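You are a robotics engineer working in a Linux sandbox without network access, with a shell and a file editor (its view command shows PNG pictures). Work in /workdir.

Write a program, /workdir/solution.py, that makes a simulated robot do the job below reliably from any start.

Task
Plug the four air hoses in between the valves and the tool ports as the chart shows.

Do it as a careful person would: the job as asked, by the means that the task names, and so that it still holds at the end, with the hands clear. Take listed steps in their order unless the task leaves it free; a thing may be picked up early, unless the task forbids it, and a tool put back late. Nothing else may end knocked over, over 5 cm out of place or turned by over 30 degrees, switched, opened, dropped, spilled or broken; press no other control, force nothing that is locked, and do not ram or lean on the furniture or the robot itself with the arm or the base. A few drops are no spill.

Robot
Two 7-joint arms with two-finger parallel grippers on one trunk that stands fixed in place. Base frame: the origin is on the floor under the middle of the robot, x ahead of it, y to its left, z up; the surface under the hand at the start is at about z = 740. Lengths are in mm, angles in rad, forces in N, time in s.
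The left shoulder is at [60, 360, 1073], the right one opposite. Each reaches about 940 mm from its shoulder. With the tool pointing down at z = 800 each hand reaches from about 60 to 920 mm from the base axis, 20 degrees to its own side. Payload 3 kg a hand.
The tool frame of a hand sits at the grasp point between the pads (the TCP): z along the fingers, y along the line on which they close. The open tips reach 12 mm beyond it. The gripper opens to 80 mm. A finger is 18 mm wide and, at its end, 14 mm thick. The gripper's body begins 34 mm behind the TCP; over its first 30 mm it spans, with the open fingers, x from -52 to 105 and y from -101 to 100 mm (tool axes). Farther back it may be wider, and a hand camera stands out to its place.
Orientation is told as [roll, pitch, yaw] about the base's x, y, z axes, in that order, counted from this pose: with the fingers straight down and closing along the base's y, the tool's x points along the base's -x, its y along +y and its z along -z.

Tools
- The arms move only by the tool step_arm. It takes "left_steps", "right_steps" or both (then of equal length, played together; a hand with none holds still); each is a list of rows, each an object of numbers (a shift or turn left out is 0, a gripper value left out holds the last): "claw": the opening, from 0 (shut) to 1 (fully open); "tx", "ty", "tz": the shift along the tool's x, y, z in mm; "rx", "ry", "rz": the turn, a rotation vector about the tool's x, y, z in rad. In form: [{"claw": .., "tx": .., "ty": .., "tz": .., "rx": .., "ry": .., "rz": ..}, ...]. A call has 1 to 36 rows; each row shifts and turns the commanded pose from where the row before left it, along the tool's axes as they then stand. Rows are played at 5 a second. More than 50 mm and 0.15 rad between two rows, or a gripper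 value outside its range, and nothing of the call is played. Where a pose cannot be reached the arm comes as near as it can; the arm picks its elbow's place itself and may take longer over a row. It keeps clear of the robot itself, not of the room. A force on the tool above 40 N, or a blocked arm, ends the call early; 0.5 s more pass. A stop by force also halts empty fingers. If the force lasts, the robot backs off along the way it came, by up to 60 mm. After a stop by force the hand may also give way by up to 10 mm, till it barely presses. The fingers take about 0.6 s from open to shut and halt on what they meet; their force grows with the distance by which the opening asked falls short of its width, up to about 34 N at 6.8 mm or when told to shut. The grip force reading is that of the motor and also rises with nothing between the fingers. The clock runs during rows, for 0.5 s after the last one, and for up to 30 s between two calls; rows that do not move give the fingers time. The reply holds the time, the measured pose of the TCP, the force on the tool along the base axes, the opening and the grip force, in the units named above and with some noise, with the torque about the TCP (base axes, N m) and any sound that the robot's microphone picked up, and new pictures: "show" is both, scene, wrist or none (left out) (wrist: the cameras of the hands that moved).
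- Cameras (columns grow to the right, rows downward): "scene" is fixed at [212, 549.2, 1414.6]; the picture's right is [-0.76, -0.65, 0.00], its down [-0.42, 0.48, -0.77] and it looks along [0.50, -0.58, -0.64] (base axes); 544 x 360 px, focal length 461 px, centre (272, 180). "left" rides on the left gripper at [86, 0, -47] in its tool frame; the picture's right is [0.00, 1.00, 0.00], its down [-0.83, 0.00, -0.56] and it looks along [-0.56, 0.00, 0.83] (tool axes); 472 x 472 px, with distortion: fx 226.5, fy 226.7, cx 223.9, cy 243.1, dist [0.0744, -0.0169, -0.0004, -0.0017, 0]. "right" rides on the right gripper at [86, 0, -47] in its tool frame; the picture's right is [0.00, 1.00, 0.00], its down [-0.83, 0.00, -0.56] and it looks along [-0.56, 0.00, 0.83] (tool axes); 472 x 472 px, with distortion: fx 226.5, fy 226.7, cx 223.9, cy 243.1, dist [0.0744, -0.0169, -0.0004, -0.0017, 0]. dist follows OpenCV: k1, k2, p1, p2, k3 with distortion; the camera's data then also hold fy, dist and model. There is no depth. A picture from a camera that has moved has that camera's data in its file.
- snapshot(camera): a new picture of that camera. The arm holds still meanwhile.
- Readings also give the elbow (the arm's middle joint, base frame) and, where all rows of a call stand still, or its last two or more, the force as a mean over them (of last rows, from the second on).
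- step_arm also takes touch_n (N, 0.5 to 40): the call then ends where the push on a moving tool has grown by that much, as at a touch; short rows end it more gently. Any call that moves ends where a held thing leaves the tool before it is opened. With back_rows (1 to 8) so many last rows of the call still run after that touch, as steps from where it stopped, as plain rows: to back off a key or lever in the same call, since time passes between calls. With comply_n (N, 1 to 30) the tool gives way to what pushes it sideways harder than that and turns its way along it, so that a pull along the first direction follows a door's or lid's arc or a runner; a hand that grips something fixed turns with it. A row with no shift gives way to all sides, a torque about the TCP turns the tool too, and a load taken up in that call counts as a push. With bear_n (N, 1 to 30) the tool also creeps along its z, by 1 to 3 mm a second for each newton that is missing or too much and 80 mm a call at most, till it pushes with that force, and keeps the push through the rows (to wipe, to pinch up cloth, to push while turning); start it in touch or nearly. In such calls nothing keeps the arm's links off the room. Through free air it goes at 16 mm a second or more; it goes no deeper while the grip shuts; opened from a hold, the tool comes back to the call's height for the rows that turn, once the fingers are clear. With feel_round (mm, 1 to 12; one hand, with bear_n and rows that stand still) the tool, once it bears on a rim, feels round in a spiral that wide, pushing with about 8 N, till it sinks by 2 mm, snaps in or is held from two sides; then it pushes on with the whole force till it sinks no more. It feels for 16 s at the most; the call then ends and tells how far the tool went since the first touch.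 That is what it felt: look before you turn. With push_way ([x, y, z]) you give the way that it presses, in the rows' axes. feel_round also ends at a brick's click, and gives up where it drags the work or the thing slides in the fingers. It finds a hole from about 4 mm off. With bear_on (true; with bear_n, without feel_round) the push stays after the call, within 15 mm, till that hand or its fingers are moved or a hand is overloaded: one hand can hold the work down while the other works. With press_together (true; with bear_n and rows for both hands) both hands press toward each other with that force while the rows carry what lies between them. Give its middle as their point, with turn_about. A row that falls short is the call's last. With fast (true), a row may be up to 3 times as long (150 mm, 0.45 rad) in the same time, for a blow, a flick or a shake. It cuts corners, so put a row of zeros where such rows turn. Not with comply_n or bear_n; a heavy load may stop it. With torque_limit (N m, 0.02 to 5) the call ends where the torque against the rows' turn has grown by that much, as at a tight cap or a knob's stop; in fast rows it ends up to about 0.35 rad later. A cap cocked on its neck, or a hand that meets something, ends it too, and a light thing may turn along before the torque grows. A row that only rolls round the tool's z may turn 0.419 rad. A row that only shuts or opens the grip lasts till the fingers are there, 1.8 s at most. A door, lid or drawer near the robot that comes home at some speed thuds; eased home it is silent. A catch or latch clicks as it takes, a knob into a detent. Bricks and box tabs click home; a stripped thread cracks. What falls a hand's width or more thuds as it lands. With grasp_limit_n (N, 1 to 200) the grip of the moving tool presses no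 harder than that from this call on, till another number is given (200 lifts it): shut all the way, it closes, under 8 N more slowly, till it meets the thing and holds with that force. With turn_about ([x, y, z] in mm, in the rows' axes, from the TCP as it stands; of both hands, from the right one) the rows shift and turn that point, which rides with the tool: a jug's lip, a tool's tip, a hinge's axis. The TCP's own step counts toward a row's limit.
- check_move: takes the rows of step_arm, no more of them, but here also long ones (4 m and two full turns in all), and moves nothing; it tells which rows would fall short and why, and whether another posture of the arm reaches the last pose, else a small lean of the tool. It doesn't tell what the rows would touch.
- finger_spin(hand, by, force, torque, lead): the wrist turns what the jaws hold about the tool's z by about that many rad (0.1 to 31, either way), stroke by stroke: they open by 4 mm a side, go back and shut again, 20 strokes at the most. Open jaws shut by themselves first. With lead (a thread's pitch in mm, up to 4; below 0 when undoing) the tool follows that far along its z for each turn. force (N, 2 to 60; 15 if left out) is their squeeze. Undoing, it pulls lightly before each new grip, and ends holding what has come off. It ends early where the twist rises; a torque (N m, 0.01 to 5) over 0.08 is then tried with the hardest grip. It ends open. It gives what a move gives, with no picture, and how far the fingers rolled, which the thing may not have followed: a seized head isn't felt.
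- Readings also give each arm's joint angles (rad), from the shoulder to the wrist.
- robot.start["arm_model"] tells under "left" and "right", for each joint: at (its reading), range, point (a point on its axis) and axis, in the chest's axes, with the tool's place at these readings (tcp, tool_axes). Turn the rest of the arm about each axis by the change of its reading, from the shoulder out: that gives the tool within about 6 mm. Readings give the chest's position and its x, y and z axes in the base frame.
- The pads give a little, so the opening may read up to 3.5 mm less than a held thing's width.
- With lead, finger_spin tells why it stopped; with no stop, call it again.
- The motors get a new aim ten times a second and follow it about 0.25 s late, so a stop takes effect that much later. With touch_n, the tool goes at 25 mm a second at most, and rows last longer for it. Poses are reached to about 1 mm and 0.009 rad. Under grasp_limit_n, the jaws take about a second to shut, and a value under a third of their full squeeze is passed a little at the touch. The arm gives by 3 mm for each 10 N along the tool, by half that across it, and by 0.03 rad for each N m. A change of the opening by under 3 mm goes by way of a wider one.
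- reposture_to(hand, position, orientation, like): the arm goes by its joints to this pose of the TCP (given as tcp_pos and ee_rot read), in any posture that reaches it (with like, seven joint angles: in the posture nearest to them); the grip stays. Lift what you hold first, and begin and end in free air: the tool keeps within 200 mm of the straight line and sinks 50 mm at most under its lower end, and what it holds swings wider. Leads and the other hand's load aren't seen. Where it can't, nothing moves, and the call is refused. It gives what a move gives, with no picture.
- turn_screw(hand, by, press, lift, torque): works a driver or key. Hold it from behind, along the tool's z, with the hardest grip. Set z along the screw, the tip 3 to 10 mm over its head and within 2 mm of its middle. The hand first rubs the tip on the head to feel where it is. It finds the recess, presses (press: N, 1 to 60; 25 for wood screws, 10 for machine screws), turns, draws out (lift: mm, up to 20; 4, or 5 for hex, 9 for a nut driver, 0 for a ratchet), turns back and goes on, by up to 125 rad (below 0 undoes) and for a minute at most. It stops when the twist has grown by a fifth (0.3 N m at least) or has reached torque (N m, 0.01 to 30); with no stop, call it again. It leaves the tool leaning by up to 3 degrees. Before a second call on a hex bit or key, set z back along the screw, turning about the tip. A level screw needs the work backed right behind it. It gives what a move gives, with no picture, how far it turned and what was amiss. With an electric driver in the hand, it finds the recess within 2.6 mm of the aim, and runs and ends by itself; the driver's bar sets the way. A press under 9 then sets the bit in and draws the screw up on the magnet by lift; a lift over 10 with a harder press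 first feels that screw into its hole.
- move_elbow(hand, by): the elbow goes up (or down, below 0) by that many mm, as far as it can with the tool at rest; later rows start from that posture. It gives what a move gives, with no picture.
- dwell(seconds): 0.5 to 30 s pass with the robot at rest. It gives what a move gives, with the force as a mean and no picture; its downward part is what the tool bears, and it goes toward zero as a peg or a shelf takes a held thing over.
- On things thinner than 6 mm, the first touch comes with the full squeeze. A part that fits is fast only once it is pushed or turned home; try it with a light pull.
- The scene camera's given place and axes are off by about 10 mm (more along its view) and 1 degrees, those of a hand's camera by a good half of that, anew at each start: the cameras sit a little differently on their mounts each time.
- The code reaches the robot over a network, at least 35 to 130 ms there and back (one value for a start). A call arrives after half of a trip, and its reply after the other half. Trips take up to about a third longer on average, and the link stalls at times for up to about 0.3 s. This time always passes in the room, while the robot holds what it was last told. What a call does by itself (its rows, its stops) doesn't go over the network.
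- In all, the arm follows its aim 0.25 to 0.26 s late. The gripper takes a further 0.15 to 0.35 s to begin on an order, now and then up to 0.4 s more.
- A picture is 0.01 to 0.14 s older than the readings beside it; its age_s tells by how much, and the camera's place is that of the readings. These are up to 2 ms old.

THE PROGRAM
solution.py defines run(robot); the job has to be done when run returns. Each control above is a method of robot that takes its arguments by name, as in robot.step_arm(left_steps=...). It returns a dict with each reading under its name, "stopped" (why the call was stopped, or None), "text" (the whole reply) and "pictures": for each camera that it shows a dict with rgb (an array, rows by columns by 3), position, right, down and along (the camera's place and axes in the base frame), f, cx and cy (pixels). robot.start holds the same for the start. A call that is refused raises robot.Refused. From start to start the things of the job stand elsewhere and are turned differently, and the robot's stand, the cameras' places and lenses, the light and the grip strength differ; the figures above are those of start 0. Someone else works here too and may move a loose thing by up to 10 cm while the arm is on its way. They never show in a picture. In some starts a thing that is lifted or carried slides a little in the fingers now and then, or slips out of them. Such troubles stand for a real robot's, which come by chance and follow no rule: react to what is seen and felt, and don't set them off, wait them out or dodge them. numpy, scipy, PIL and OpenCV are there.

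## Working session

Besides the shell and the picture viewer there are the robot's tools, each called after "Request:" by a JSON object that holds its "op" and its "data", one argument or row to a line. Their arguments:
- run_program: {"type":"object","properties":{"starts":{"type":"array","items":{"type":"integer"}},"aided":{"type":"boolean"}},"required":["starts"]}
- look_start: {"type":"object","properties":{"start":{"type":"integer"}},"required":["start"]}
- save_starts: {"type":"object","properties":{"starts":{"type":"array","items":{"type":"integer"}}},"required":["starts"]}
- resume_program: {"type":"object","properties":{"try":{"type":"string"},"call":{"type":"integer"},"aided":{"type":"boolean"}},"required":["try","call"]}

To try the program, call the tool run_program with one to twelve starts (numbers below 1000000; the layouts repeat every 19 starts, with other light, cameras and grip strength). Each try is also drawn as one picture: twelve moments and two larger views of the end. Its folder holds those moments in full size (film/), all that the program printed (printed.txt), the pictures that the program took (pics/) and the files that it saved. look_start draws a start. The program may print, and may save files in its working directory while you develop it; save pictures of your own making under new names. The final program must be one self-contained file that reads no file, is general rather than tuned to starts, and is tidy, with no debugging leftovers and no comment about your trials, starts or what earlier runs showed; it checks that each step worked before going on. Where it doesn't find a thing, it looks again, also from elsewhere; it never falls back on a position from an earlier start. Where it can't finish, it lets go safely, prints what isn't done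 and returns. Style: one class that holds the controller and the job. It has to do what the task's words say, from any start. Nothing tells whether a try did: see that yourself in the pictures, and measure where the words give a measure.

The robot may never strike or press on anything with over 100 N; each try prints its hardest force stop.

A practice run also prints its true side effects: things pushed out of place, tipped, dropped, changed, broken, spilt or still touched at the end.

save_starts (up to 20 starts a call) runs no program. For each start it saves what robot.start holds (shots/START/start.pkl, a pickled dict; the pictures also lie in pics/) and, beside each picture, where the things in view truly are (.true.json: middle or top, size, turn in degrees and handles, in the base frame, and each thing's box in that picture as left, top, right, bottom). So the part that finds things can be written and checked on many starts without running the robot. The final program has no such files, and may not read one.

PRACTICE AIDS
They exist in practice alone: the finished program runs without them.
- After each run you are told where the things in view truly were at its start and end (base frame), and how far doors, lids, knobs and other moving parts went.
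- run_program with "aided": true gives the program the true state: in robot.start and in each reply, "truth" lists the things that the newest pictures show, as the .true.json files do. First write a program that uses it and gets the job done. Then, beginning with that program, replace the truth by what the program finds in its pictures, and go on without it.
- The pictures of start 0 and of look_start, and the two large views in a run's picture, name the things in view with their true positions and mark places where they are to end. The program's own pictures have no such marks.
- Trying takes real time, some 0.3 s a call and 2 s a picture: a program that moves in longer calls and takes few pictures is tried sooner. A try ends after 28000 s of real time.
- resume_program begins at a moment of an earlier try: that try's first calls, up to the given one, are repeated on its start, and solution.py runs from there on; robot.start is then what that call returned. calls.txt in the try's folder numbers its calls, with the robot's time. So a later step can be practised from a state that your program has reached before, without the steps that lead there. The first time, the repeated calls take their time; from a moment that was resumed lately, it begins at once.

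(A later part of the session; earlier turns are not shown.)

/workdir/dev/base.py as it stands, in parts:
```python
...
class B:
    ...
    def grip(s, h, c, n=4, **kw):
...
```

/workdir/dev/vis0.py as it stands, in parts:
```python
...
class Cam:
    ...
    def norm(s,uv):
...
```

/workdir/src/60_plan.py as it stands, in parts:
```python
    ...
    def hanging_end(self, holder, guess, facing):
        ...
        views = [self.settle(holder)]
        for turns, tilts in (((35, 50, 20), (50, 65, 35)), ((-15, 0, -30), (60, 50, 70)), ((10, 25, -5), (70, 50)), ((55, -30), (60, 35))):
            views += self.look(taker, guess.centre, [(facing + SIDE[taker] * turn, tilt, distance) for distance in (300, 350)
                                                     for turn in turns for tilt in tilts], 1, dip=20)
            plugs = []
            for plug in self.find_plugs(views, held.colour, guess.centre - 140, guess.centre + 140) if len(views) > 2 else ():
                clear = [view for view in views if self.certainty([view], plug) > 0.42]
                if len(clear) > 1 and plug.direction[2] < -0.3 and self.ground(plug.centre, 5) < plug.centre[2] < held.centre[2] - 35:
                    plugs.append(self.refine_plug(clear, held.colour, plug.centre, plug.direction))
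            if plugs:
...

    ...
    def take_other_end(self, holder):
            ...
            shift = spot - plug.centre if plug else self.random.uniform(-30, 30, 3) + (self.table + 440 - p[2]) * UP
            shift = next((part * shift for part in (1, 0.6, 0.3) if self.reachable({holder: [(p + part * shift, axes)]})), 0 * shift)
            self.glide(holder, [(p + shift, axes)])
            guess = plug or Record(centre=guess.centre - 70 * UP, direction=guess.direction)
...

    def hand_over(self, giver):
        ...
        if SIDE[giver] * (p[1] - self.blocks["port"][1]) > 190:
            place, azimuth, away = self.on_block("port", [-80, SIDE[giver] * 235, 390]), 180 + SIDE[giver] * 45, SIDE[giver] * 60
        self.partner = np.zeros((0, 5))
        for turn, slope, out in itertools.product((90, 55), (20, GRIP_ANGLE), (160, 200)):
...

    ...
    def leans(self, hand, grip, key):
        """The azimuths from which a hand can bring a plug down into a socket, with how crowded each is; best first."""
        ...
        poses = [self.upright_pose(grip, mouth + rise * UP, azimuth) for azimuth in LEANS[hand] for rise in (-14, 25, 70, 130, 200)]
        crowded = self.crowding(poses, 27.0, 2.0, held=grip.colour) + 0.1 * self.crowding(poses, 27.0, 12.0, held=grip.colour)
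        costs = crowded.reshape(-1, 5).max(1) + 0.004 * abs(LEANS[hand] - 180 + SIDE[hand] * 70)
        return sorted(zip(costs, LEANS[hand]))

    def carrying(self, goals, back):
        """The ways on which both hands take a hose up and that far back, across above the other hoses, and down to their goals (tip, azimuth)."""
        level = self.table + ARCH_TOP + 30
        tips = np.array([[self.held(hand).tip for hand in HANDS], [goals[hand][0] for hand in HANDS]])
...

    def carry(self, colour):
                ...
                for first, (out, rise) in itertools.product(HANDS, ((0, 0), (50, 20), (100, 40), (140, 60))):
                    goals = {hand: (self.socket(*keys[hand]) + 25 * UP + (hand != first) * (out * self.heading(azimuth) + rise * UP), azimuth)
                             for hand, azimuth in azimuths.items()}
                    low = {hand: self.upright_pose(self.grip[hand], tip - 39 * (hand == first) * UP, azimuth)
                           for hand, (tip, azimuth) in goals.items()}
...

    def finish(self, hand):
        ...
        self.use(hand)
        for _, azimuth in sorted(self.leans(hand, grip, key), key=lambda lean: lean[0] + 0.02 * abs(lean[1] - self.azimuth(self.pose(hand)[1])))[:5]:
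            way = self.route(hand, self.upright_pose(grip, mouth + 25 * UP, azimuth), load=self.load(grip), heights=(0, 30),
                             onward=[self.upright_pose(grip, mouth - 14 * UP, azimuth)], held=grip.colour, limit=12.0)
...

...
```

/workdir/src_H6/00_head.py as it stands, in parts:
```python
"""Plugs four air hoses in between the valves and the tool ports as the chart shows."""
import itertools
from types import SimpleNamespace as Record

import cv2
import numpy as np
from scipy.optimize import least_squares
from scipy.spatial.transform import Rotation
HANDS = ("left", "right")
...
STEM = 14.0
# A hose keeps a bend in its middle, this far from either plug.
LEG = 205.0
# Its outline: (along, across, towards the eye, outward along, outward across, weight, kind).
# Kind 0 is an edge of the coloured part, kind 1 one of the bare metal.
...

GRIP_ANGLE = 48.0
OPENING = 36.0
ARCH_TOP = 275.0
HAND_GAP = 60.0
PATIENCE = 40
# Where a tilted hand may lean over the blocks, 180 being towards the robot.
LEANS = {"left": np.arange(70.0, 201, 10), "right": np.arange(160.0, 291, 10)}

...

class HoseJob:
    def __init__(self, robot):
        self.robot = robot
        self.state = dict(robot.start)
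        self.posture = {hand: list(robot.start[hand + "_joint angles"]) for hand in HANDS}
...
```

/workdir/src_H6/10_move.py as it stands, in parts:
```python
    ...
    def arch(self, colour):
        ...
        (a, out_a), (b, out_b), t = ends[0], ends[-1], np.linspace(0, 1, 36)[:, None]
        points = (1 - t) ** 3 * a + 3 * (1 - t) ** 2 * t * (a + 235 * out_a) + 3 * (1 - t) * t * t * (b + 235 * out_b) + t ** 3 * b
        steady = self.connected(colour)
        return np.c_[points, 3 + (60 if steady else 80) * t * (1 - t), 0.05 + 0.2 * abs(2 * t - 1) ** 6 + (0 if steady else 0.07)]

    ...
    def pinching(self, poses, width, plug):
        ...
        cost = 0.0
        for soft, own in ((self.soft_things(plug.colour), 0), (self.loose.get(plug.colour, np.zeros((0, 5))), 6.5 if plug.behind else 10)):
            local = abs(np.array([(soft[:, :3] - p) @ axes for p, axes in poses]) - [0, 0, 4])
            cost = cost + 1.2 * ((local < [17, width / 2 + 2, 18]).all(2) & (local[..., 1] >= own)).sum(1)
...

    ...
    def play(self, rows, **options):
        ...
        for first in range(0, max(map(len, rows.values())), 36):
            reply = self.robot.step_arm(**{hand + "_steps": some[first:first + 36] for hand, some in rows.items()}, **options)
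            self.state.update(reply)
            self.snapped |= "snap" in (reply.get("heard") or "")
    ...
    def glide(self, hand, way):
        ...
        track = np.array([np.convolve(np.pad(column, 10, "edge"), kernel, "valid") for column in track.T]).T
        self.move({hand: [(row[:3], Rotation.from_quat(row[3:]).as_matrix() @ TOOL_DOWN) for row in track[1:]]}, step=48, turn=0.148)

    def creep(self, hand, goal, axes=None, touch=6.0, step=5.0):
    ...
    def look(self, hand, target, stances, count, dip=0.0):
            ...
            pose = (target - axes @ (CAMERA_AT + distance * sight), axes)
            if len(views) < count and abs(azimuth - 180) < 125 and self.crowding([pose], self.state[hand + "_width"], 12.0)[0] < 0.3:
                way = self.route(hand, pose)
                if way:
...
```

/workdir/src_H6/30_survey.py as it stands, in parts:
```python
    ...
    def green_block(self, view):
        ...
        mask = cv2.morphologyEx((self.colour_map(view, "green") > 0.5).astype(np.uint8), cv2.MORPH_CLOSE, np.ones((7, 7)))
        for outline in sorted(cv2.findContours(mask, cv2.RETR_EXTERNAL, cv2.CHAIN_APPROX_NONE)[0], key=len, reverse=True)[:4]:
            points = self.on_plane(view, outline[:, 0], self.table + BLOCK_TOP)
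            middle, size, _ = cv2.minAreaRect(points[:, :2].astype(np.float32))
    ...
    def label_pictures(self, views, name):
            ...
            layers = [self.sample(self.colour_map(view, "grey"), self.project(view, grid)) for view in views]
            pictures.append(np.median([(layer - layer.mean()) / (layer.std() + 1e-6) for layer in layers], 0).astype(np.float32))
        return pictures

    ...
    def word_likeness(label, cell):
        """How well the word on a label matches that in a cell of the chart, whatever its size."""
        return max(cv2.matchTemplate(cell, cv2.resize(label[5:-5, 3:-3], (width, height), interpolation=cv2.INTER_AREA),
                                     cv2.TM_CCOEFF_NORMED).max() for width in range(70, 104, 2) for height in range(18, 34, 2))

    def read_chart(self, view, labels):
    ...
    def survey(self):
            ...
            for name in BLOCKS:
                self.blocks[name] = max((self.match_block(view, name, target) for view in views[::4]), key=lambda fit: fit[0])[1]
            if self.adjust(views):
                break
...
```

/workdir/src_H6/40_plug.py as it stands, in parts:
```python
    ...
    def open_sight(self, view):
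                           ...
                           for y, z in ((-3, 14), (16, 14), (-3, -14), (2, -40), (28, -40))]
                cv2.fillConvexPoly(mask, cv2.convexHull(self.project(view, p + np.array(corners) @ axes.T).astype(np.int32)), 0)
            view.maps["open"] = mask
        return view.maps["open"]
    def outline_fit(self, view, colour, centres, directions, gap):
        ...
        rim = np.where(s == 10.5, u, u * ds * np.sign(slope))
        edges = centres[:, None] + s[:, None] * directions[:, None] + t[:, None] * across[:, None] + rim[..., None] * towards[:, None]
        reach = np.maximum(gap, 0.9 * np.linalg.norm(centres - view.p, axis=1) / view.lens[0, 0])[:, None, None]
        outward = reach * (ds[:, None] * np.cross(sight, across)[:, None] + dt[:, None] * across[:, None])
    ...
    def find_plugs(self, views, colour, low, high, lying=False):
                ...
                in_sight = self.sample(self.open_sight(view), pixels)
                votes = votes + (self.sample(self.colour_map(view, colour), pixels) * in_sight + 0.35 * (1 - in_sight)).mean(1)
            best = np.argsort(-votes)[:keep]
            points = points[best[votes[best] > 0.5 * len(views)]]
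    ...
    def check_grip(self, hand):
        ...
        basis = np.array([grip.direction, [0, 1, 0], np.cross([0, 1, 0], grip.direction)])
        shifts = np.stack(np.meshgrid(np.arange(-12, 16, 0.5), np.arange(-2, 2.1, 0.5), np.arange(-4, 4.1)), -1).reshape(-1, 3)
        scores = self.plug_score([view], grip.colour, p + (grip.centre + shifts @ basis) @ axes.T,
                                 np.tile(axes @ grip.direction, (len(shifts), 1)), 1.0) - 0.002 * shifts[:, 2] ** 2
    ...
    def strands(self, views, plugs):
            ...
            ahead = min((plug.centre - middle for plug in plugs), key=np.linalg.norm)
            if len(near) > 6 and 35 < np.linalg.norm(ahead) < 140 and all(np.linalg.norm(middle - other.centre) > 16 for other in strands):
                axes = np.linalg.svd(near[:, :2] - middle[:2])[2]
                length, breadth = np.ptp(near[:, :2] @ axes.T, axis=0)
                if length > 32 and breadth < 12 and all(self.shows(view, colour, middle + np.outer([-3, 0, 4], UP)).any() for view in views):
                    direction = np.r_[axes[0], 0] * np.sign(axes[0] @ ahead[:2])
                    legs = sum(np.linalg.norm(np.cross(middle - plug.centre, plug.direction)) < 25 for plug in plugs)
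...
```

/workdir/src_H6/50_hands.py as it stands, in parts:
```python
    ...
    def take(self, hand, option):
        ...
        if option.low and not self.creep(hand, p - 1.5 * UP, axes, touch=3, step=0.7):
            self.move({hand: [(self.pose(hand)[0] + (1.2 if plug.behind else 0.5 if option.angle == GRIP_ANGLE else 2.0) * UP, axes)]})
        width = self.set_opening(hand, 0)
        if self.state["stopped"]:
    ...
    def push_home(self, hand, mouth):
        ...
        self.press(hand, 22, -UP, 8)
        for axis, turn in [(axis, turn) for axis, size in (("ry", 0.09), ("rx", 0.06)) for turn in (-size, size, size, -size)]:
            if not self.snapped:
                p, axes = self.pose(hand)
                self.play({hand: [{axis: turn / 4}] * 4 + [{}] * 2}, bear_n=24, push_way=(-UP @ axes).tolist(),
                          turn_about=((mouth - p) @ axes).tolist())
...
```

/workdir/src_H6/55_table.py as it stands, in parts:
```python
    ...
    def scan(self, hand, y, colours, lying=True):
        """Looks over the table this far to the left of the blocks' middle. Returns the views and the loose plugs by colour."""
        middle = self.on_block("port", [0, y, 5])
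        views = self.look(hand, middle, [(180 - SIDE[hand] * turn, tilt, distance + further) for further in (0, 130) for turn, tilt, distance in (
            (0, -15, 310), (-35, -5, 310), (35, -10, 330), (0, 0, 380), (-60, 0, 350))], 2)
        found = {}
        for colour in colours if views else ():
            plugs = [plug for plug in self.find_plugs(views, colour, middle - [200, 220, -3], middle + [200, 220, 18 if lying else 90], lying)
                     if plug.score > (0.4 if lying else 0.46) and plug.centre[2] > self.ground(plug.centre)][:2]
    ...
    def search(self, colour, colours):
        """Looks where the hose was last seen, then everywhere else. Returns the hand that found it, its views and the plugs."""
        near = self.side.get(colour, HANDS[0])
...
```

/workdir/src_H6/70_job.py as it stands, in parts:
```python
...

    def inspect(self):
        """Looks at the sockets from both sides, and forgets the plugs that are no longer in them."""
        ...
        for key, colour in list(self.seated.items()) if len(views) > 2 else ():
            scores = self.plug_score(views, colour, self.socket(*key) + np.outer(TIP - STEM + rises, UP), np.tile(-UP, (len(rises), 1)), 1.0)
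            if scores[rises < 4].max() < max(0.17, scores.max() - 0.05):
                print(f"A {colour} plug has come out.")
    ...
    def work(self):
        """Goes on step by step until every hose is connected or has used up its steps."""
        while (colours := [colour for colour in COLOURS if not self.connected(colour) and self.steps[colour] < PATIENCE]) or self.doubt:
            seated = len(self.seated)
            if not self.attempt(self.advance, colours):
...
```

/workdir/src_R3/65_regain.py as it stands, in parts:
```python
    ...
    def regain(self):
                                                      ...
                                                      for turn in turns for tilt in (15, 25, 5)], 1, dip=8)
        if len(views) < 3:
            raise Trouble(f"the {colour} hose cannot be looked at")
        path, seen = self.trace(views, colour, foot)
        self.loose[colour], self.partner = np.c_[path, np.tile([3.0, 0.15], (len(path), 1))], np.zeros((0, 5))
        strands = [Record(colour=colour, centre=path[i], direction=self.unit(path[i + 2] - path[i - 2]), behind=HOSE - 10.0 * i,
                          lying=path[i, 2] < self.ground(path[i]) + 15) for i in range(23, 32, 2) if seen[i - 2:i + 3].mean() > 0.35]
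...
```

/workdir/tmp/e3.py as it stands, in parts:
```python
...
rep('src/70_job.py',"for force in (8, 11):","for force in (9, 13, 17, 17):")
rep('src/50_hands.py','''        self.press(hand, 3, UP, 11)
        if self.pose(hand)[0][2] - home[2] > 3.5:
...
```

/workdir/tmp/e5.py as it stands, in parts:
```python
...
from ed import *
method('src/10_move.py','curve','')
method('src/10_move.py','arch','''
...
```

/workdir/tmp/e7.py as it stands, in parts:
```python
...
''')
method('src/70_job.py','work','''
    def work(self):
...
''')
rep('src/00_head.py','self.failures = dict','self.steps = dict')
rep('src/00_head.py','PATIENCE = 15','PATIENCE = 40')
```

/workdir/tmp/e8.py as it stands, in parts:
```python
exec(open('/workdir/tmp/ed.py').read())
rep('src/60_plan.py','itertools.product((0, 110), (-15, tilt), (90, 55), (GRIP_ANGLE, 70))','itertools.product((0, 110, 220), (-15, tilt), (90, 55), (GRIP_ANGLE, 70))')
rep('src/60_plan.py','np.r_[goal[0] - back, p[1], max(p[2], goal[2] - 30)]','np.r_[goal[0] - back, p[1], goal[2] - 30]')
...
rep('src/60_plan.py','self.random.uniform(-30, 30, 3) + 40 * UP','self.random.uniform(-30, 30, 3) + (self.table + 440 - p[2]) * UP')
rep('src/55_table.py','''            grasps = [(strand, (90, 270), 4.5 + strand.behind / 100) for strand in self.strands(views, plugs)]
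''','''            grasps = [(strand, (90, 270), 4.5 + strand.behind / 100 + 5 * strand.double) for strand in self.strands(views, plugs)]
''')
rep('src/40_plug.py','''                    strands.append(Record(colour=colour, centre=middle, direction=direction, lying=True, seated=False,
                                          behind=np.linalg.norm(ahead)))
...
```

```bash
cd /workdir && cat > tmp/e9.py <<'E'
exec(open('/workdir/tmp/ed.py').read())
rep('src/00_head.py','''"""Plugs four air hoses in between the valves and the tool ports as the chart shows."""
''','''"""Plugs four air hoses in between the valves and the tool ports as the chart shows.

The hand cameras find the two blocks and read the chart. Then, hose by hose, one hand lifts a hose, the other
takes the plug that hangs from it, and both carry it to its sockets. Each plug is felt into its socket, pressed
home and tried with a light pull. At the end all sockets are looked at once more.
"""
''')
rep('src/00_head.py','''# A hose keeps a bend in its middle, this far from either plug.
LEG = 205.0
''','')
rep('src/00_head.py','''
GRIP_ANGLE = 48.0
OPENING = 36.0
ARCH_TOP = 275.0
HAND_GAP = 60.0
PATIENCE = 40
''','''# A hose keeps a bend in its middle, this far from either plug; plugged in, it arches this high.
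LEG = 205.0
ARCH_TOP = 275.0

# The degrees between fingers and plug at which the hose clears the hand, and the camera the blocks.
GRIP_ANGLE = 48.0
OPENING = 36.0
HAND_GAP = 60.0
# The steps that a hose may take before it is given up.
PATIENCE = 40
''')
rep('src/00_head.py','''class HoseJob:
''','''class HoseJob:
    """The controller of both arms, and the job."""

''')
rep('src/10_move.py','''        points = (1 - t) ** 3 * a + 3 * (1 - t) ** 2 * t * (a + 235 * out_a) + 3 * (1 - t) * t * t * (b + 235 * out_b) + t ** 3 * b
''','''        points = (1 - t) ** 3 * a + 3 * (1 - t) * t * ((1 - t) * (a + 235 * out_a) + t * (b + 235 * out_b)) + t ** 3 * b
''')
rep('src/10_move.py','''        for soft, own in ((self.soft_things(plug.colour), 0), (self.loose.get(plug.colour, np.zeros((0, 5))), 6.5 if plug.behind else 10)):
''','''        itself = self.loose.get(plug.colour, np.zeros((0, 5)))
        for soft, own in ((self.soft_things(plug.colour), 0), (itself, 6.5 if plug.behind else 10)):
''')
rep('src/10_move.py','''        self.move({hand: [(row[:3], Rotation.from_quat(row[3:]).as_matrix() @ TOOL_DOWN) for row in track[1:]]}, step=48, turn=0.148)
''','''        smooth = [(row[:3], Rotation.from_quat(row[3:]).as_matrix() @ TOOL_DOWN) for row in track[1:]]
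        self.move({hand: smooth}, step=48, turn=0.148)
''')
rep('src/10_move.py','''            if len(views) < count and abs(azimuth - 180) < 125 and self.crowding([pose], self.state[hand + "_width"], 12.0)[0] < 0.3:
''','''            if (len(views) < count and abs(azimuth - 180) < 125
                    and self.crowding([pose], self.state[hand + "_width"], 12.0)[0] < 0.3):
''')
rep('src/10_move.py','''            reply = self.robot.step_arm(**{hand + "_steps": some[first:first + 36] for hand, some in rows.items()}, **options)
''','''            steps = {hand + "_steps": some[first:first + 36] for hand, some in rows.items()}
            reply = self.robot.step_arm(**steps, **options)
''')
rep('src/30_survey.py','''        for outline in sorted(cv2.findContours(mask, cv2.RETR_EXTERNAL, cv2.CHAIN_APPROX_NONE)[0], key=len, reverse=True)[:4]:
''','''        outlines = cv2.findContours(mask, cv2.RETR_EXTERNAL, cv2.CHAIN_APPROX_NONE)[0]
        for outline in sorted(outlines, key=len, reverse=True)[:4]:
''')
rep('src/30_survey.py','''            pictures.append(np.median([(layer - layer.mean()) / (layer.std() + 1e-6) for layer in layers], 0).astype(np.float32))
''','''            layers = [(layer - layer.mean()) / (layer.std() + 1e-6) for layer in layers]
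            pictures.append(np.median(layers, 0).astype(np.float32))
''')
rep('src/30_survey.py','''        return max(cv2.matchTemplate(cell, cv2.resize(label[5:-5, 3:-3], (width, height), interpolation=cv2.INTER_AREA),
                                     cv2.TM_CCOEFF_NORMED).max() for width in range(70, 104, 2) for height in range(18, 34, 2))
''','''        words = [cv2.resize(label[5:-5, 3:-3], size, interpolation=cv2.INTER_AREA)
                 for size in itertools.product(range(70, 104, 2), range(18, 34, 2))]
        return max(cv2.matchTemplate(cell, word, cv2.TM_CCOEFF_NORMED).max() for word in words)
''')
rep('src/30_survey.py','''                self.blocks[name] = max((self.match_block(view, name, target) for view in views[::4]), key=lambda fit: fit[0])[1]
''','''                fits = [self.match_block(view, name, target) for view in views[::4]]
                self.blocks[name] = max(fits, key=lambda fit: fit[0])[1]
''')
rep('src/40_plug.py','''                cv2.fillConvexPoly(mask, cv2.convexHull(self.project(view, p + np.array(corners) @ axes.T).astype(np.int32)), 0)
''','''                pixels = self.project(view, p + np.array(corners) @ axes.T).astype(np.int32)
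                cv2.fillConvexPoly(mask, cv2.convexHull(pixels), 0)
''')
rep('src/40_plug.py','''        edges = centres[:, None] + s[:, None] * directions[:, None] + t[:, None] * across[:, None] + rim[..., None] * towards[:, None]
''','''        edges = (centres[:, None] + s[:, None] * directions[:, None] + t[:, None] * across[:, None]
                 + rim[..., None] * towards[:, None])
''')
rep('src/40_plug.py','''                votes = votes + (self.sample(self.colour_map(view, colour), pixels) * in_sight + 0.35 * (1 - in_sight)).mean(1)
''','''                tint = self.sample(self.colour_map(view, colour), pixels)
                votes = votes + (tint * in_sight + 0.35 * (1 - in_sight)).mean(1)
''')
rep('src/40_plug.py','''        shifts = np.stack(np.meshgrid(np.arange(-12, 16, 0.5), np.arange(-2, 2.1, 0.5), np.arange(-4, 4.1)), -1).reshape(-1, 3)
''','''        grid = np.meshgrid(np.arange(-12, 16, 0.5), np.arange(-2, 2.1, 0.5), np.arange(-4, 4.1))
        shifts = np.stack(grid, -1).reshape(-1, 3)
''')
rep('src/40_plug.py','''            if len(near) > 6 and 35 < np.linalg.norm(ahead) < 140 and all(np.linalg.norm(middle - other.centre) > 16 for other in strands):
''','''            new = all(np.linalg.norm(middle - other.centre) > 16 for other in strands)
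            if new and len(near) > 6 and 35 < np.linalg.norm(ahead) < 140:
''')
rep('src/40_plug.py','''                if length > 32 and breadth < 12 and all(self.shows(view, colour, middle + np.outer([-3, 0, 4], UP)).any() for view in views):
''','''                heights = middle + np.outer([-3, 0, 4], UP)
                if length > 32 and breadth < 12 and all(self.shows(view, colour, heights).any() for view in views):
''')
rep('src/50_hands.py','''            self.move({hand: [(self.pose(hand)[0] + (1.2 if plug.behind else 0.5 if option.angle == GRIP_ANGLE else 2.0) * UP, axes)]})
''','''            rise = 1.2 if plug.behind else 0.5 if option.angle == GRIP_ANGLE else 2.0
            self.move({hand: [(self.pose(hand)[0] + rise * UP, axes)]})
''')
rep('src/50_hands.py','''        for axis, turn in [(axis, turn) for axis, size in (("ry", 0.09), ("rx", 0.06)) for turn in (-size, size, size, -size)]:
''','''        for (axis, size), way in itertools.product((("ry", 0.09), ("rx", 0.06)), (-1, 1, 1, -1)):
''')
rep('src/50_hands.py','[{axis: turn / 4}]','[{axis: way * size / 4}]')
rep('src/55_table.py','''        """Looks over the table this far to the left of the blocks' middle. Returns the views and the loose plugs by colour."""
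''','''        """Looks over the table this far to the left of the ports. Returns the views and the loose plugs by colour."""
''')
rep('src/55_table.py','''        views = self.look(hand, middle, [(180 - SIDE[hand] * turn, tilt, distance + further) for further in (0, 130) for turn, tilt, distance in (
            (0, -15, 310), (-35, -5, 310), (35, -10, 330), (0, 0, 380), (-60, 0, 350))], 2)
        found = {}
''','''        stances = ((0, -15, 310), (-35, -5, 310), (35, -10, 330), (0, 0, 380), (-60, 0, 350))
        views = self.look(hand, middle, [(180 - SIDE[hand] * turn, tilt, distance + further)
                                         for further in (0, 130) for turn, tilt, distance in stances], 2)
        found, low, high = {}, middle - [200, 220, -3], middle + [200, 220, 18 if lying else 90]
''')
rep('src/55_table.py','middle - [200, 220, -3], middle + [200, 220, 18 if lying else 90], lying)','low, high, lying)')
rep('src/55_table.py','''Looks where the hose was last seen, then everywhere else. Returns the hand that found it, its views and the plugs.''','''Looks where the hose was last seen, then everywhere else. Returns the hand, its views and the plugs.''')
rep('src/60_plan.py','''        for turns, tilts in (((35, 50, 20), (50, 65, 35)), ((-15, 0, -30), (60, 50, 70)), ((10, 25, -5), (70, 50)), ((55, -30), (60, 35))):
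''','''        for turns, tilts in (((35, 50, 20), (50, 65, 35)), ((-15, 0, -30), (60, 50, 70)),
                             ((10, 25, -5), (70, 50)), ((55, -30), (60, 35))):
''')
rep('src/60_plan.py','''            plugs = []
            for plug in self.find_plugs(views, held.colour, guess.centre - 140, guess.centre + 140) if len(views) > 2 else ():
''','''            if len(views) < 3:
                continue
            plugs = []
            for plug in self.find_plugs(views, held.colour, guess.centre - 140, guess.centre + 140):
''')
rep('src/60_plan.py','''                if len(clear) > 1 and plug.direction[2] < -0.3 and self.ground(plug.centre, 5) < plug.centre[2] < held.centre[2] - 35:
''','''                below = self.ground(plug.centre, 5) < plug.centre[2] < held.centre[2] - 35
                if len(clear) > 1 and plug.direction[2] < -0.3 and below:
''')
rep('src/60_plan.py','''            shift = next((part * shift for part in (1, 0.6, 0.3) if self.reachable({holder: [(p + part * shift, axes)]})), 0 * shift)
''','''            shift *= next((part for part in (1, 0.6, 0.3) if self.reachable({holder: [(p + part * shift, axes)]})), 0)
''')
rep('src/60_plan.py','''            place, azimuth, away = self.on_block("port", [-80, SIDE[giver] * 235, 390]), 180 + SIDE[giver] * 45, SIDE[giver] * 60
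''','''            place = self.on_block("port", [-80, SIDE[giver] * 235, 390])
            azimuth, away = 180 + SIDE[giver] * 45, SIDE[giver] * 60
''')
rep('src/60_plan.py','''        crowded = self.crowding(poses, 27.0, 2.0, held=grip.colour) + 0.1 * self.crowding(poses, 27.0, 12.0, held=grip.colour)
''','''        crowded = (self.crowding(poses, 27.0, 2.0, held=grip.colour)
                   + 0.1 * self.crowding(poses, 27.0, 12.0, held=grip.colour))
''')
rep('src/60_plan.py','''        """The ways on which both hands take a hose up and that far back, across above the other hoses, and down to their goals (tip, azimuth)."""
''','''        """The ways on which both hands carry a hose to their goals (tip, azimuth).

        They go up and that far back towards the robot, across above the other hoses, and down."""
''')
rep('src/60_plan.py','''                    goals = {hand: (self.socket(*keys[hand]) + 25 * UP + (hand != first) * (out * self.heading(azimuth) + rise * UP), azimuth)
                             for hand, azimuth in azimuths.items()}
''','''                    waiting = {hand: (hand != first) * (out * self.heading(azimuths[hand]) + rise * UP) for hand in HANDS}
                    goals = {hand: (self.socket(*keys[hand]) + 25 * UP + waiting[hand], azimuths[hand]) for hand in HANDS}
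''')
rep('src/60_plan.py','''        for _, azimuth in sorted(self.leans(hand, grip, key), key=lambda lean: lean[0] + 0.02 * abs(lean[1] - self.azimuth(self.pose(hand)[1])))[:5]:
''','''        now = self.azimuth(self.pose(hand)[1])
        for _, azimuth in sorted(self.leans(hand, grip, key), key=lambda lean: lean[0] + 0.02 * abs(lean[1] - now))[:5]:
''')
rep('src/70_job.py','''            scores = self.plug_score(views, colour, self.socket(*key) + np.outer(TIP - STEM + rises, UP), np.tile(-UP, (len(rises), 1)), 1.0)
''','''            centres = self.socket(*key) + np.outer(TIP - STEM + rises, UP)
            scores = self.plug_score(views, colour, centres, np.tile(-UP, (len(rises), 1)), 1.0)
''')
rep('src/70_job.py','''        while (colours := [colour for colour in COLOURS if not self.connected(colour) and self.steps[colour] < PATIENCE]) or self.doubt:
''','''        while (colours := self.due()) or self.doubt:
''')
rep('src/70_job.py','''    def inspect(self):''','''    def due(self):
        return [colour for colour in COLOURS if not self.connected(colour) and self.steps[colour] < PATIENCE]

    def inspect(self):''')
E
python tmp/e9.py && python dev/lint.py && awk 'length>120 {print FILENAME":"FNR": "$0}' src/*.py
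```

```text
undefined set() set() unused set() set() lines 1430
src/00_head.py:28:     "valve": Record(pitch=60.1, label=(28.3, 26.4), label_z=38.6, socket_x=46.7, body=(-21, 70, 133), fitting=(0, 18, 38.6)),
src/00_head.py:29:     "port": Record(pitch=76.2, label=(24.4, 66.5), label_z=24.3, socket_x=40.3, body=(-15, 76, 161), fitting=(86, 10, 22)),
src/00_head.py:39: OUTLINE = np.array([(s, side * t, u, ds, side * dt, weight, kind) for side in (-1, 1) for s, t, u, ds, dt, weight, kind in (
src/10_move.py:21:         return np.array([[*(plug.centre + s * plug.direction), radius, 1.0] for s, radius in ((-6, 8), (5, 8), (17, 9.5), (32, 5))])
src/10_move.py:26:         ends += [(plug.centre - 10 * plug.direction, -plug.direction) for plug in map(self.held, self.grip) if plug.colour == colour]
src/10_move.py:30:         return np.c_[points, 3 + (60 if steady else 80) * t * (1 - t), 0.05 + 0.2 * abs(2 * t - 1) ** 6 + (0 if steady else 0.07)]
src/10_move.py:33:         """Points on the hoses: x, y, z, radius, and how bad it is to touch them. Of a held hose only the foot counts."""
src/10_move.py:43:         return [(np.array(middle, float), np.array(half, float), Rotation.from_euler("y", turn, degrees=True).as_matrix())
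src/10_move.py:51:             grid = np.stack(np.meshgrid(*(np.linspace(-h, h, int(2 * h / spacing) + 2) for h in half)), -1).reshape(-1, 3)
src/10_move.py:64:         return min(np.linalg.norm(np.maximum(abs((local - middle) @ turn) - half, 0), axis=1).min() for middle, half, turn in boxes)
src/10_move.py:103:             count = int(max(np.linalg.norm(shifts, axis=1).max() / step, np.linalg.norm(spins, axis=1).max() / turn)) + 1
src/10_move.py:116:                                 map(float, [*(goal - p) @ axes, *Rotation.from_matrix(axes.T @ goal_axes).as_rotvec()])))
src/10_move.py:234:         stops += [np.r_[(p + out * self.heading(self.azimuth(axes)))[:2], self.table + height] for height in (400, 300) for out in (60, 0)]
src/10_move.py:235:         for limit, goal in itertools.product((6.0, 40.0), [pose, (stops[0], TOOL_DOWN), *((stop, axes) for stop in stops)]):
src/30_survey.py:5:         return Rotation.from_rotvec([0, 0, pose[3]]).apply(np.reshape(points, (-1, 3))).reshape(np.shape(points)) + pose[:3]
src/30_survey.py:19:         mask = cv2.morphologyEx((self.colour_map(view, "green") > 0.5).astype(np.uint8), cv2.MORPH_CLOSE, np.ones((7, 7)))
src/30_survey.py:34:         template = np.where(outside < 0, 0.8, 0.15 if name == "port" else np.where(outside < 5, 0.0, 0.7)).astype(np.float32)
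src/30_survey.py:40:             flat = self.sample(self.colour_map(view, "white"), self.project(view, self.on_block(name, grid, frame)), 0.7)
src/30_survey.py:116:             down, right = np.meshgrid(np.linspace(0.06, 0.94, 36), np.linspace(0.03, 0.97, 96 if name == "port" else 36), indexing="ij")
src/30_survey.py:117:             grid = corners[0] + right[..., None] * (corners[1] - corners[0]) + down[..., None] * (corners[3] - corners[0])
src/30_survey.py:162:         return {"valve": [self.sample(grey, cell(transform, -0.28, -0.04, rows[colour], 0.38, 40)) for colour in COLOURS],
src/30_survey.py:176:             shapes.append(cv2.GaussianBlur(cv2.resize(picture[y:y + height, x:x + width], (16, 24)), (0, 0), 1.2).ravel())
src/40_plug.py:62:         plug = Record(colour=colour, centre=x[:3], direction=self.unit(x[3:]), views=views, lying=lying, seated=False, behind=0.0)
src/40_plug.py:93:         scores = np.array([self.plug_score(views, colour, points, np.tile(d, (len(points), 1)), 2.5) for d in directions])
src/40_plug.py:121:         seen = np.mean([self.sample(self.colour_map(view, plug.colour) * self.open_sight(view), self.project(view, points))
src/50_hands.py:22:                 options += [Record(plug=plug, pose=(p + lift * UP, axes), angle=angle, width=width, low=lowest < floor + 2,
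src/50_hands.py:26:             poses = [(option.pose[0] - back * option.pose[1][:, 2], option.pose[1]) for option in chosen for back in (0, 22, 50)]
src/55_table.py:39:             covered = any(sum(self.covers(view, other, colour) - 2 * self.covers(view, colour, other) for view in views) > 3
src/55_table.py:41:             grasps = [(strand, (90, 270), 4.5 + strand.behind / 100 + 5 * strand.double) for strand in self.strands(views, plugs)]
src/55_table.py:43:                 inner = any(SIDE[hand] * (twin.centre - plug.centre) @ np.cross(UP, plug.direction) < -1 for twin in plugs)
src/60_plan.py:49:         return np.concatenate([np.c_[end + t * (bend - end), 3 + blur + 30 * t * t, 0.15 - 0.1 * t] for end in (plug.centre, held.centre)])
src/60_plan.py:58:             views += self.look(taker, guess.centre, [(facing + SIDE[taker] * turn, tilt, distance) for distance in (300, 350)
src/60_plan.py:79:         options = [option for option in self.grasp_options(plug, (GRIP_ANGLE,)) if option.width == OPENING] if plug else []
src/60_plan.py:97:         guess = Record(centre=held.centre + 100 * out - (80 + 110 * np.linalg.norm(level)) * UP, direction=self.unit(-UP - 0.4 * out))
src/60_plan.py:136:         poses = [self.upright_pose(grip, mouth + rise * UP, azimuth) for azimuth in LEANS[hand] for rise in (-14, 25, 70, 130, 200)]
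src/60_plan.py:171:                     waiting = {hand: (hand != first) * (out * self.heading(azimuths[hand]) + rise * UP) for hand in HANDS}
src/60_plan.py:172:                     goals = {hand: (self.socket(*keys[hand]) + 25 * UP + waiting[hand], azimuths[hand]) for hand in HANDS}
src/60_plan.py:197:             way = self.route(hand, self.upright_pose(grip, mouth + 25 * UP, azimuth), load=self.load(grip), heights=(0, 30),
src/70_job.py:29:         leans = sorted((cost + self.chance(), hand, azimuth) for hand in HANDS for cost, azimuth in self.leans(hand, grip, key))
```

```bash
cd /workdir && ls && wc -l src/*.py && awk 'length>120 {print FILENAME":"FNR": "$0}' src/*.py
```

```text
dev
pics
runs
shots
solution.py
src
src_H1
src_H2
src_H3
src_H4
src_H5
src_H6
src_R3
src_S
start0
tmp
  136 src/00_head.py
  278 src/10_move.py
   73 src/20_cam.py
  237 src/30_survey.py
  169 src/40_plug.py
  146 src/50_hands.py
   64 src/55_table.py
  208 src/60_plan.py
  119 src/70_job.py
 1430 total
src/00_head.py:28:     "valve": Record(pitch=60.1, label=(28.3, 26.4), label_z=38.6, socket_x=46.7, body=(-21, 70, 133), fitting=(0, 18, 38.6)),
src/00_head.py:29:     "port": Record(pitch=76.2, label=(24.4, 66.5), label_z=24.3, socket_x=40.3, body=(-15, 76, 161), fitting=(86, 10, 22)),
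src/00_head.py:39: OUTLINE = np.array([(s, side * t, u, ds, side * dt, weight, kind) for side in (-1, 1) for s, t, u, ds, dt, weight, kind in (
src/10_move.py:21:         return np.array([[*(plug.centre + s * plug.direction), radius, 1.0] for s, radius in ((-6, 8), (5, 8), (17, 9.5), (32, 5))])
src/10_move.py:26:         ends += [(plug.centre - 10 * plug.direction, -plug.direction) for plug in map(self.held, self.grip) if plug.colour == colour]
src/10_move.py:30:         return np.c_[points, 3 + (60 if steady else 80) * t * (1 - t), 0.05 + 0.2 * abs(2 * t - 1) ** 6 + (0 if steady else 0.07)]
src/10_move.py:33:         """Points on the hoses: x, y, z, radius, and how bad it is to touch them. Of a held hose only the foot counts."""
src/10_move.py:43:         return [(np.array(middle, float), np.array(half, float), Rotation.from_euler("y", turn, degrees=True).as_matrix())
src/10_move.py:51:             grid = np.stack(np.meshgrid(*(np.linspace(-h, h, int(2 * h / spacing) + 2) for h in half)), -1).reshape(-1, 3)
src/10_move.py:64:         return min(np.linalg.norm(np.maximum(abs((local - middle) @ turn) - half, 0), axis=1).min() for middle, half, turn in boxes)
src/10_move.py:103:             count = int(max(np.linalg.norm(shifts, axis=1).max() / step, np.linalg.norm(spins, axis=1).max() / turn)) + 1
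src/10_move.py:116:                                 map(float, [*(goal - p) @ axes, *Rotation.from_matrix(axes.T @ goal_axes).as_rotvec()])))
src/10_move.py:234:         stops += [np.r_[(p + out * self.heading(self.azimuth(axes)))[:2], self.table + height] for height in (400, 300) for out in (60, 0)]
src/10_move.py:235:         for limit, goal in itertools.product((6.0, 40.0), [pose, (stops[0], TOOL_DOWN), *((stop, axes) for stop in stops)]):
src/30_survey.py:5:         return Rotation.from_rotvec([0, 0, pose[3]]).apply(np.reshape(points, (-1, 3))).reshape(np.shape(points)) + pose[:3]
src/30_survey.py:19:         mask = cv2.morphologyEx((self.colour_map(view, "green") > 0.5).astype(np.uint8), cv2.MORPH_CLOSE, np.ones((7, 7)))
src/30_survey.py:34:         template = np.where(outside < 0, 0.8, 0.15 if name == "port" else np.where(outside < 5, 0.0, 0.7)).astype(np.float32)
src/30_survey.py:40:             flat = self.sample(self.colour_map(view, "white"), self.project(view, self.on_block(name, grid, frame)), 0.7)
src/30_survey.py:116:             down, right = np.meshgrid(np.linspace(0.06, 0.94, 36), np.linspace(0.03, 0.97, 96 if name == "port" else 36), indexing="ij")
src/30_survey.py:117:             grid = corners[0] + right[..., None] * (corners[1] - corners[0]) + down[..., None] * (corners[3] - corners[0])
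src/30_survey.py:162:         return {"valve": [self.sample(grey, cell(transform, -0.28, -0.04, rows[colour], 0.38, 40)) for colour in COLOURS],
src/30_survey.py:176:             shapes.append(cv2.GaussianBlur(cv2.resize(picture[y:y + height, x:x + width], (16, 24)), (0, 0), 1.2).ravel())
src/40_plug.py:62:         plug = Record(colour=colour, centre=x[:3], direction=self.unit(x[3:]), views=views, lying=lying, seated=False, behind=0.0)
src/40_plug.py:93:         scores = np.array([self.plug_score(views, colour, points, np.tile(d, (len(points), 1)), 2.5) for d in directions])
src/40_plug.py:121:         seen = np.mean([self.sample(self.colour_map(view, plug.colour) * self.open_sight(view), self.project(view, points))
src/50_hands.py:22:                 options += [Record(plug=plug, pose=(p + lift * UP, axes), angle=angle, width=width, low=lowest < floor + 2,
src/50_hands.py:26:             poses = [(option.pose[0] - back * option.pose[1][:, 2], option.pose[1]) for option in chosen for back in (0, 22, 50)]
src/55_table.py:39:             covered = any(sum(self.covers(view, other, colour) - 2 * self.covers(view, colour, other) for view in views) > 3
src/55_table.py:41:             grasps = [(strand, (90, 270), 4.5 + strand.behind / 100 + 5 * strand.double) for strand in self.strands(views, plugs)]
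src/55_table.py:43:                 inner = any(SIDE[hand] * (twin.centre - plug.centre) @ np.cross(UP, plug.direction) < -1 for twin in plugs)
src/60_plan.py:49:         return np.concatenate([np.c_[end + t * (bend - end), 3 + blur + 30 * t * t, 0.15 - 0.1 * t] for end in (plug.centre, held.centre)])
src/60_plan.py:58:             views += self.look(taker, guess.centre, [(facing + SIDE[taker] * turn, tilt, distance) for distance in (300, 350)
src/60_plan.py:79:         options = [option for option in self.grasp_options(plug, (GRIP_ANGLE,)) if option.width == OPENING] if plug else []
src/60_plan.py:97:         guess = Record(centre=held.centre + 100 * out - (80 + 110 * np.linalg.norm(level)) * UP, direction=self.unit(-UP - 0.4 * out))
src/60_plan.py:136:         poses = [self.upright_pose(grip, mouth + rise * UP, azimuth) for azimuth in LEANS[hand] for rise in (-14, 25, 70, 130, 200)]
src/60_plan.py:171:                     waiting = {hand: (hand != first) * (out * self.heading(azimuths[hand]) + rise * UP) for hand in HANDS}
src/60_plan.py:172:                     goals = {hand: (self.socket(*keys[hand]) + 25 * UP + waiting[hand], azimuths[hand]) for hand in HANDS}
src/60_plan.py:197:             way = self.route(hand, self.upright_pose(grip, mouth + 25 * UP, azimuth), load=self.load(grip), heights=(0, 30),
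src/70_job.py:29:         leans = sorted((cost + self.chance(), hand, azimuth) for hand in HANDS for cost, azimuth in self.leans(hand, grip, key))
```

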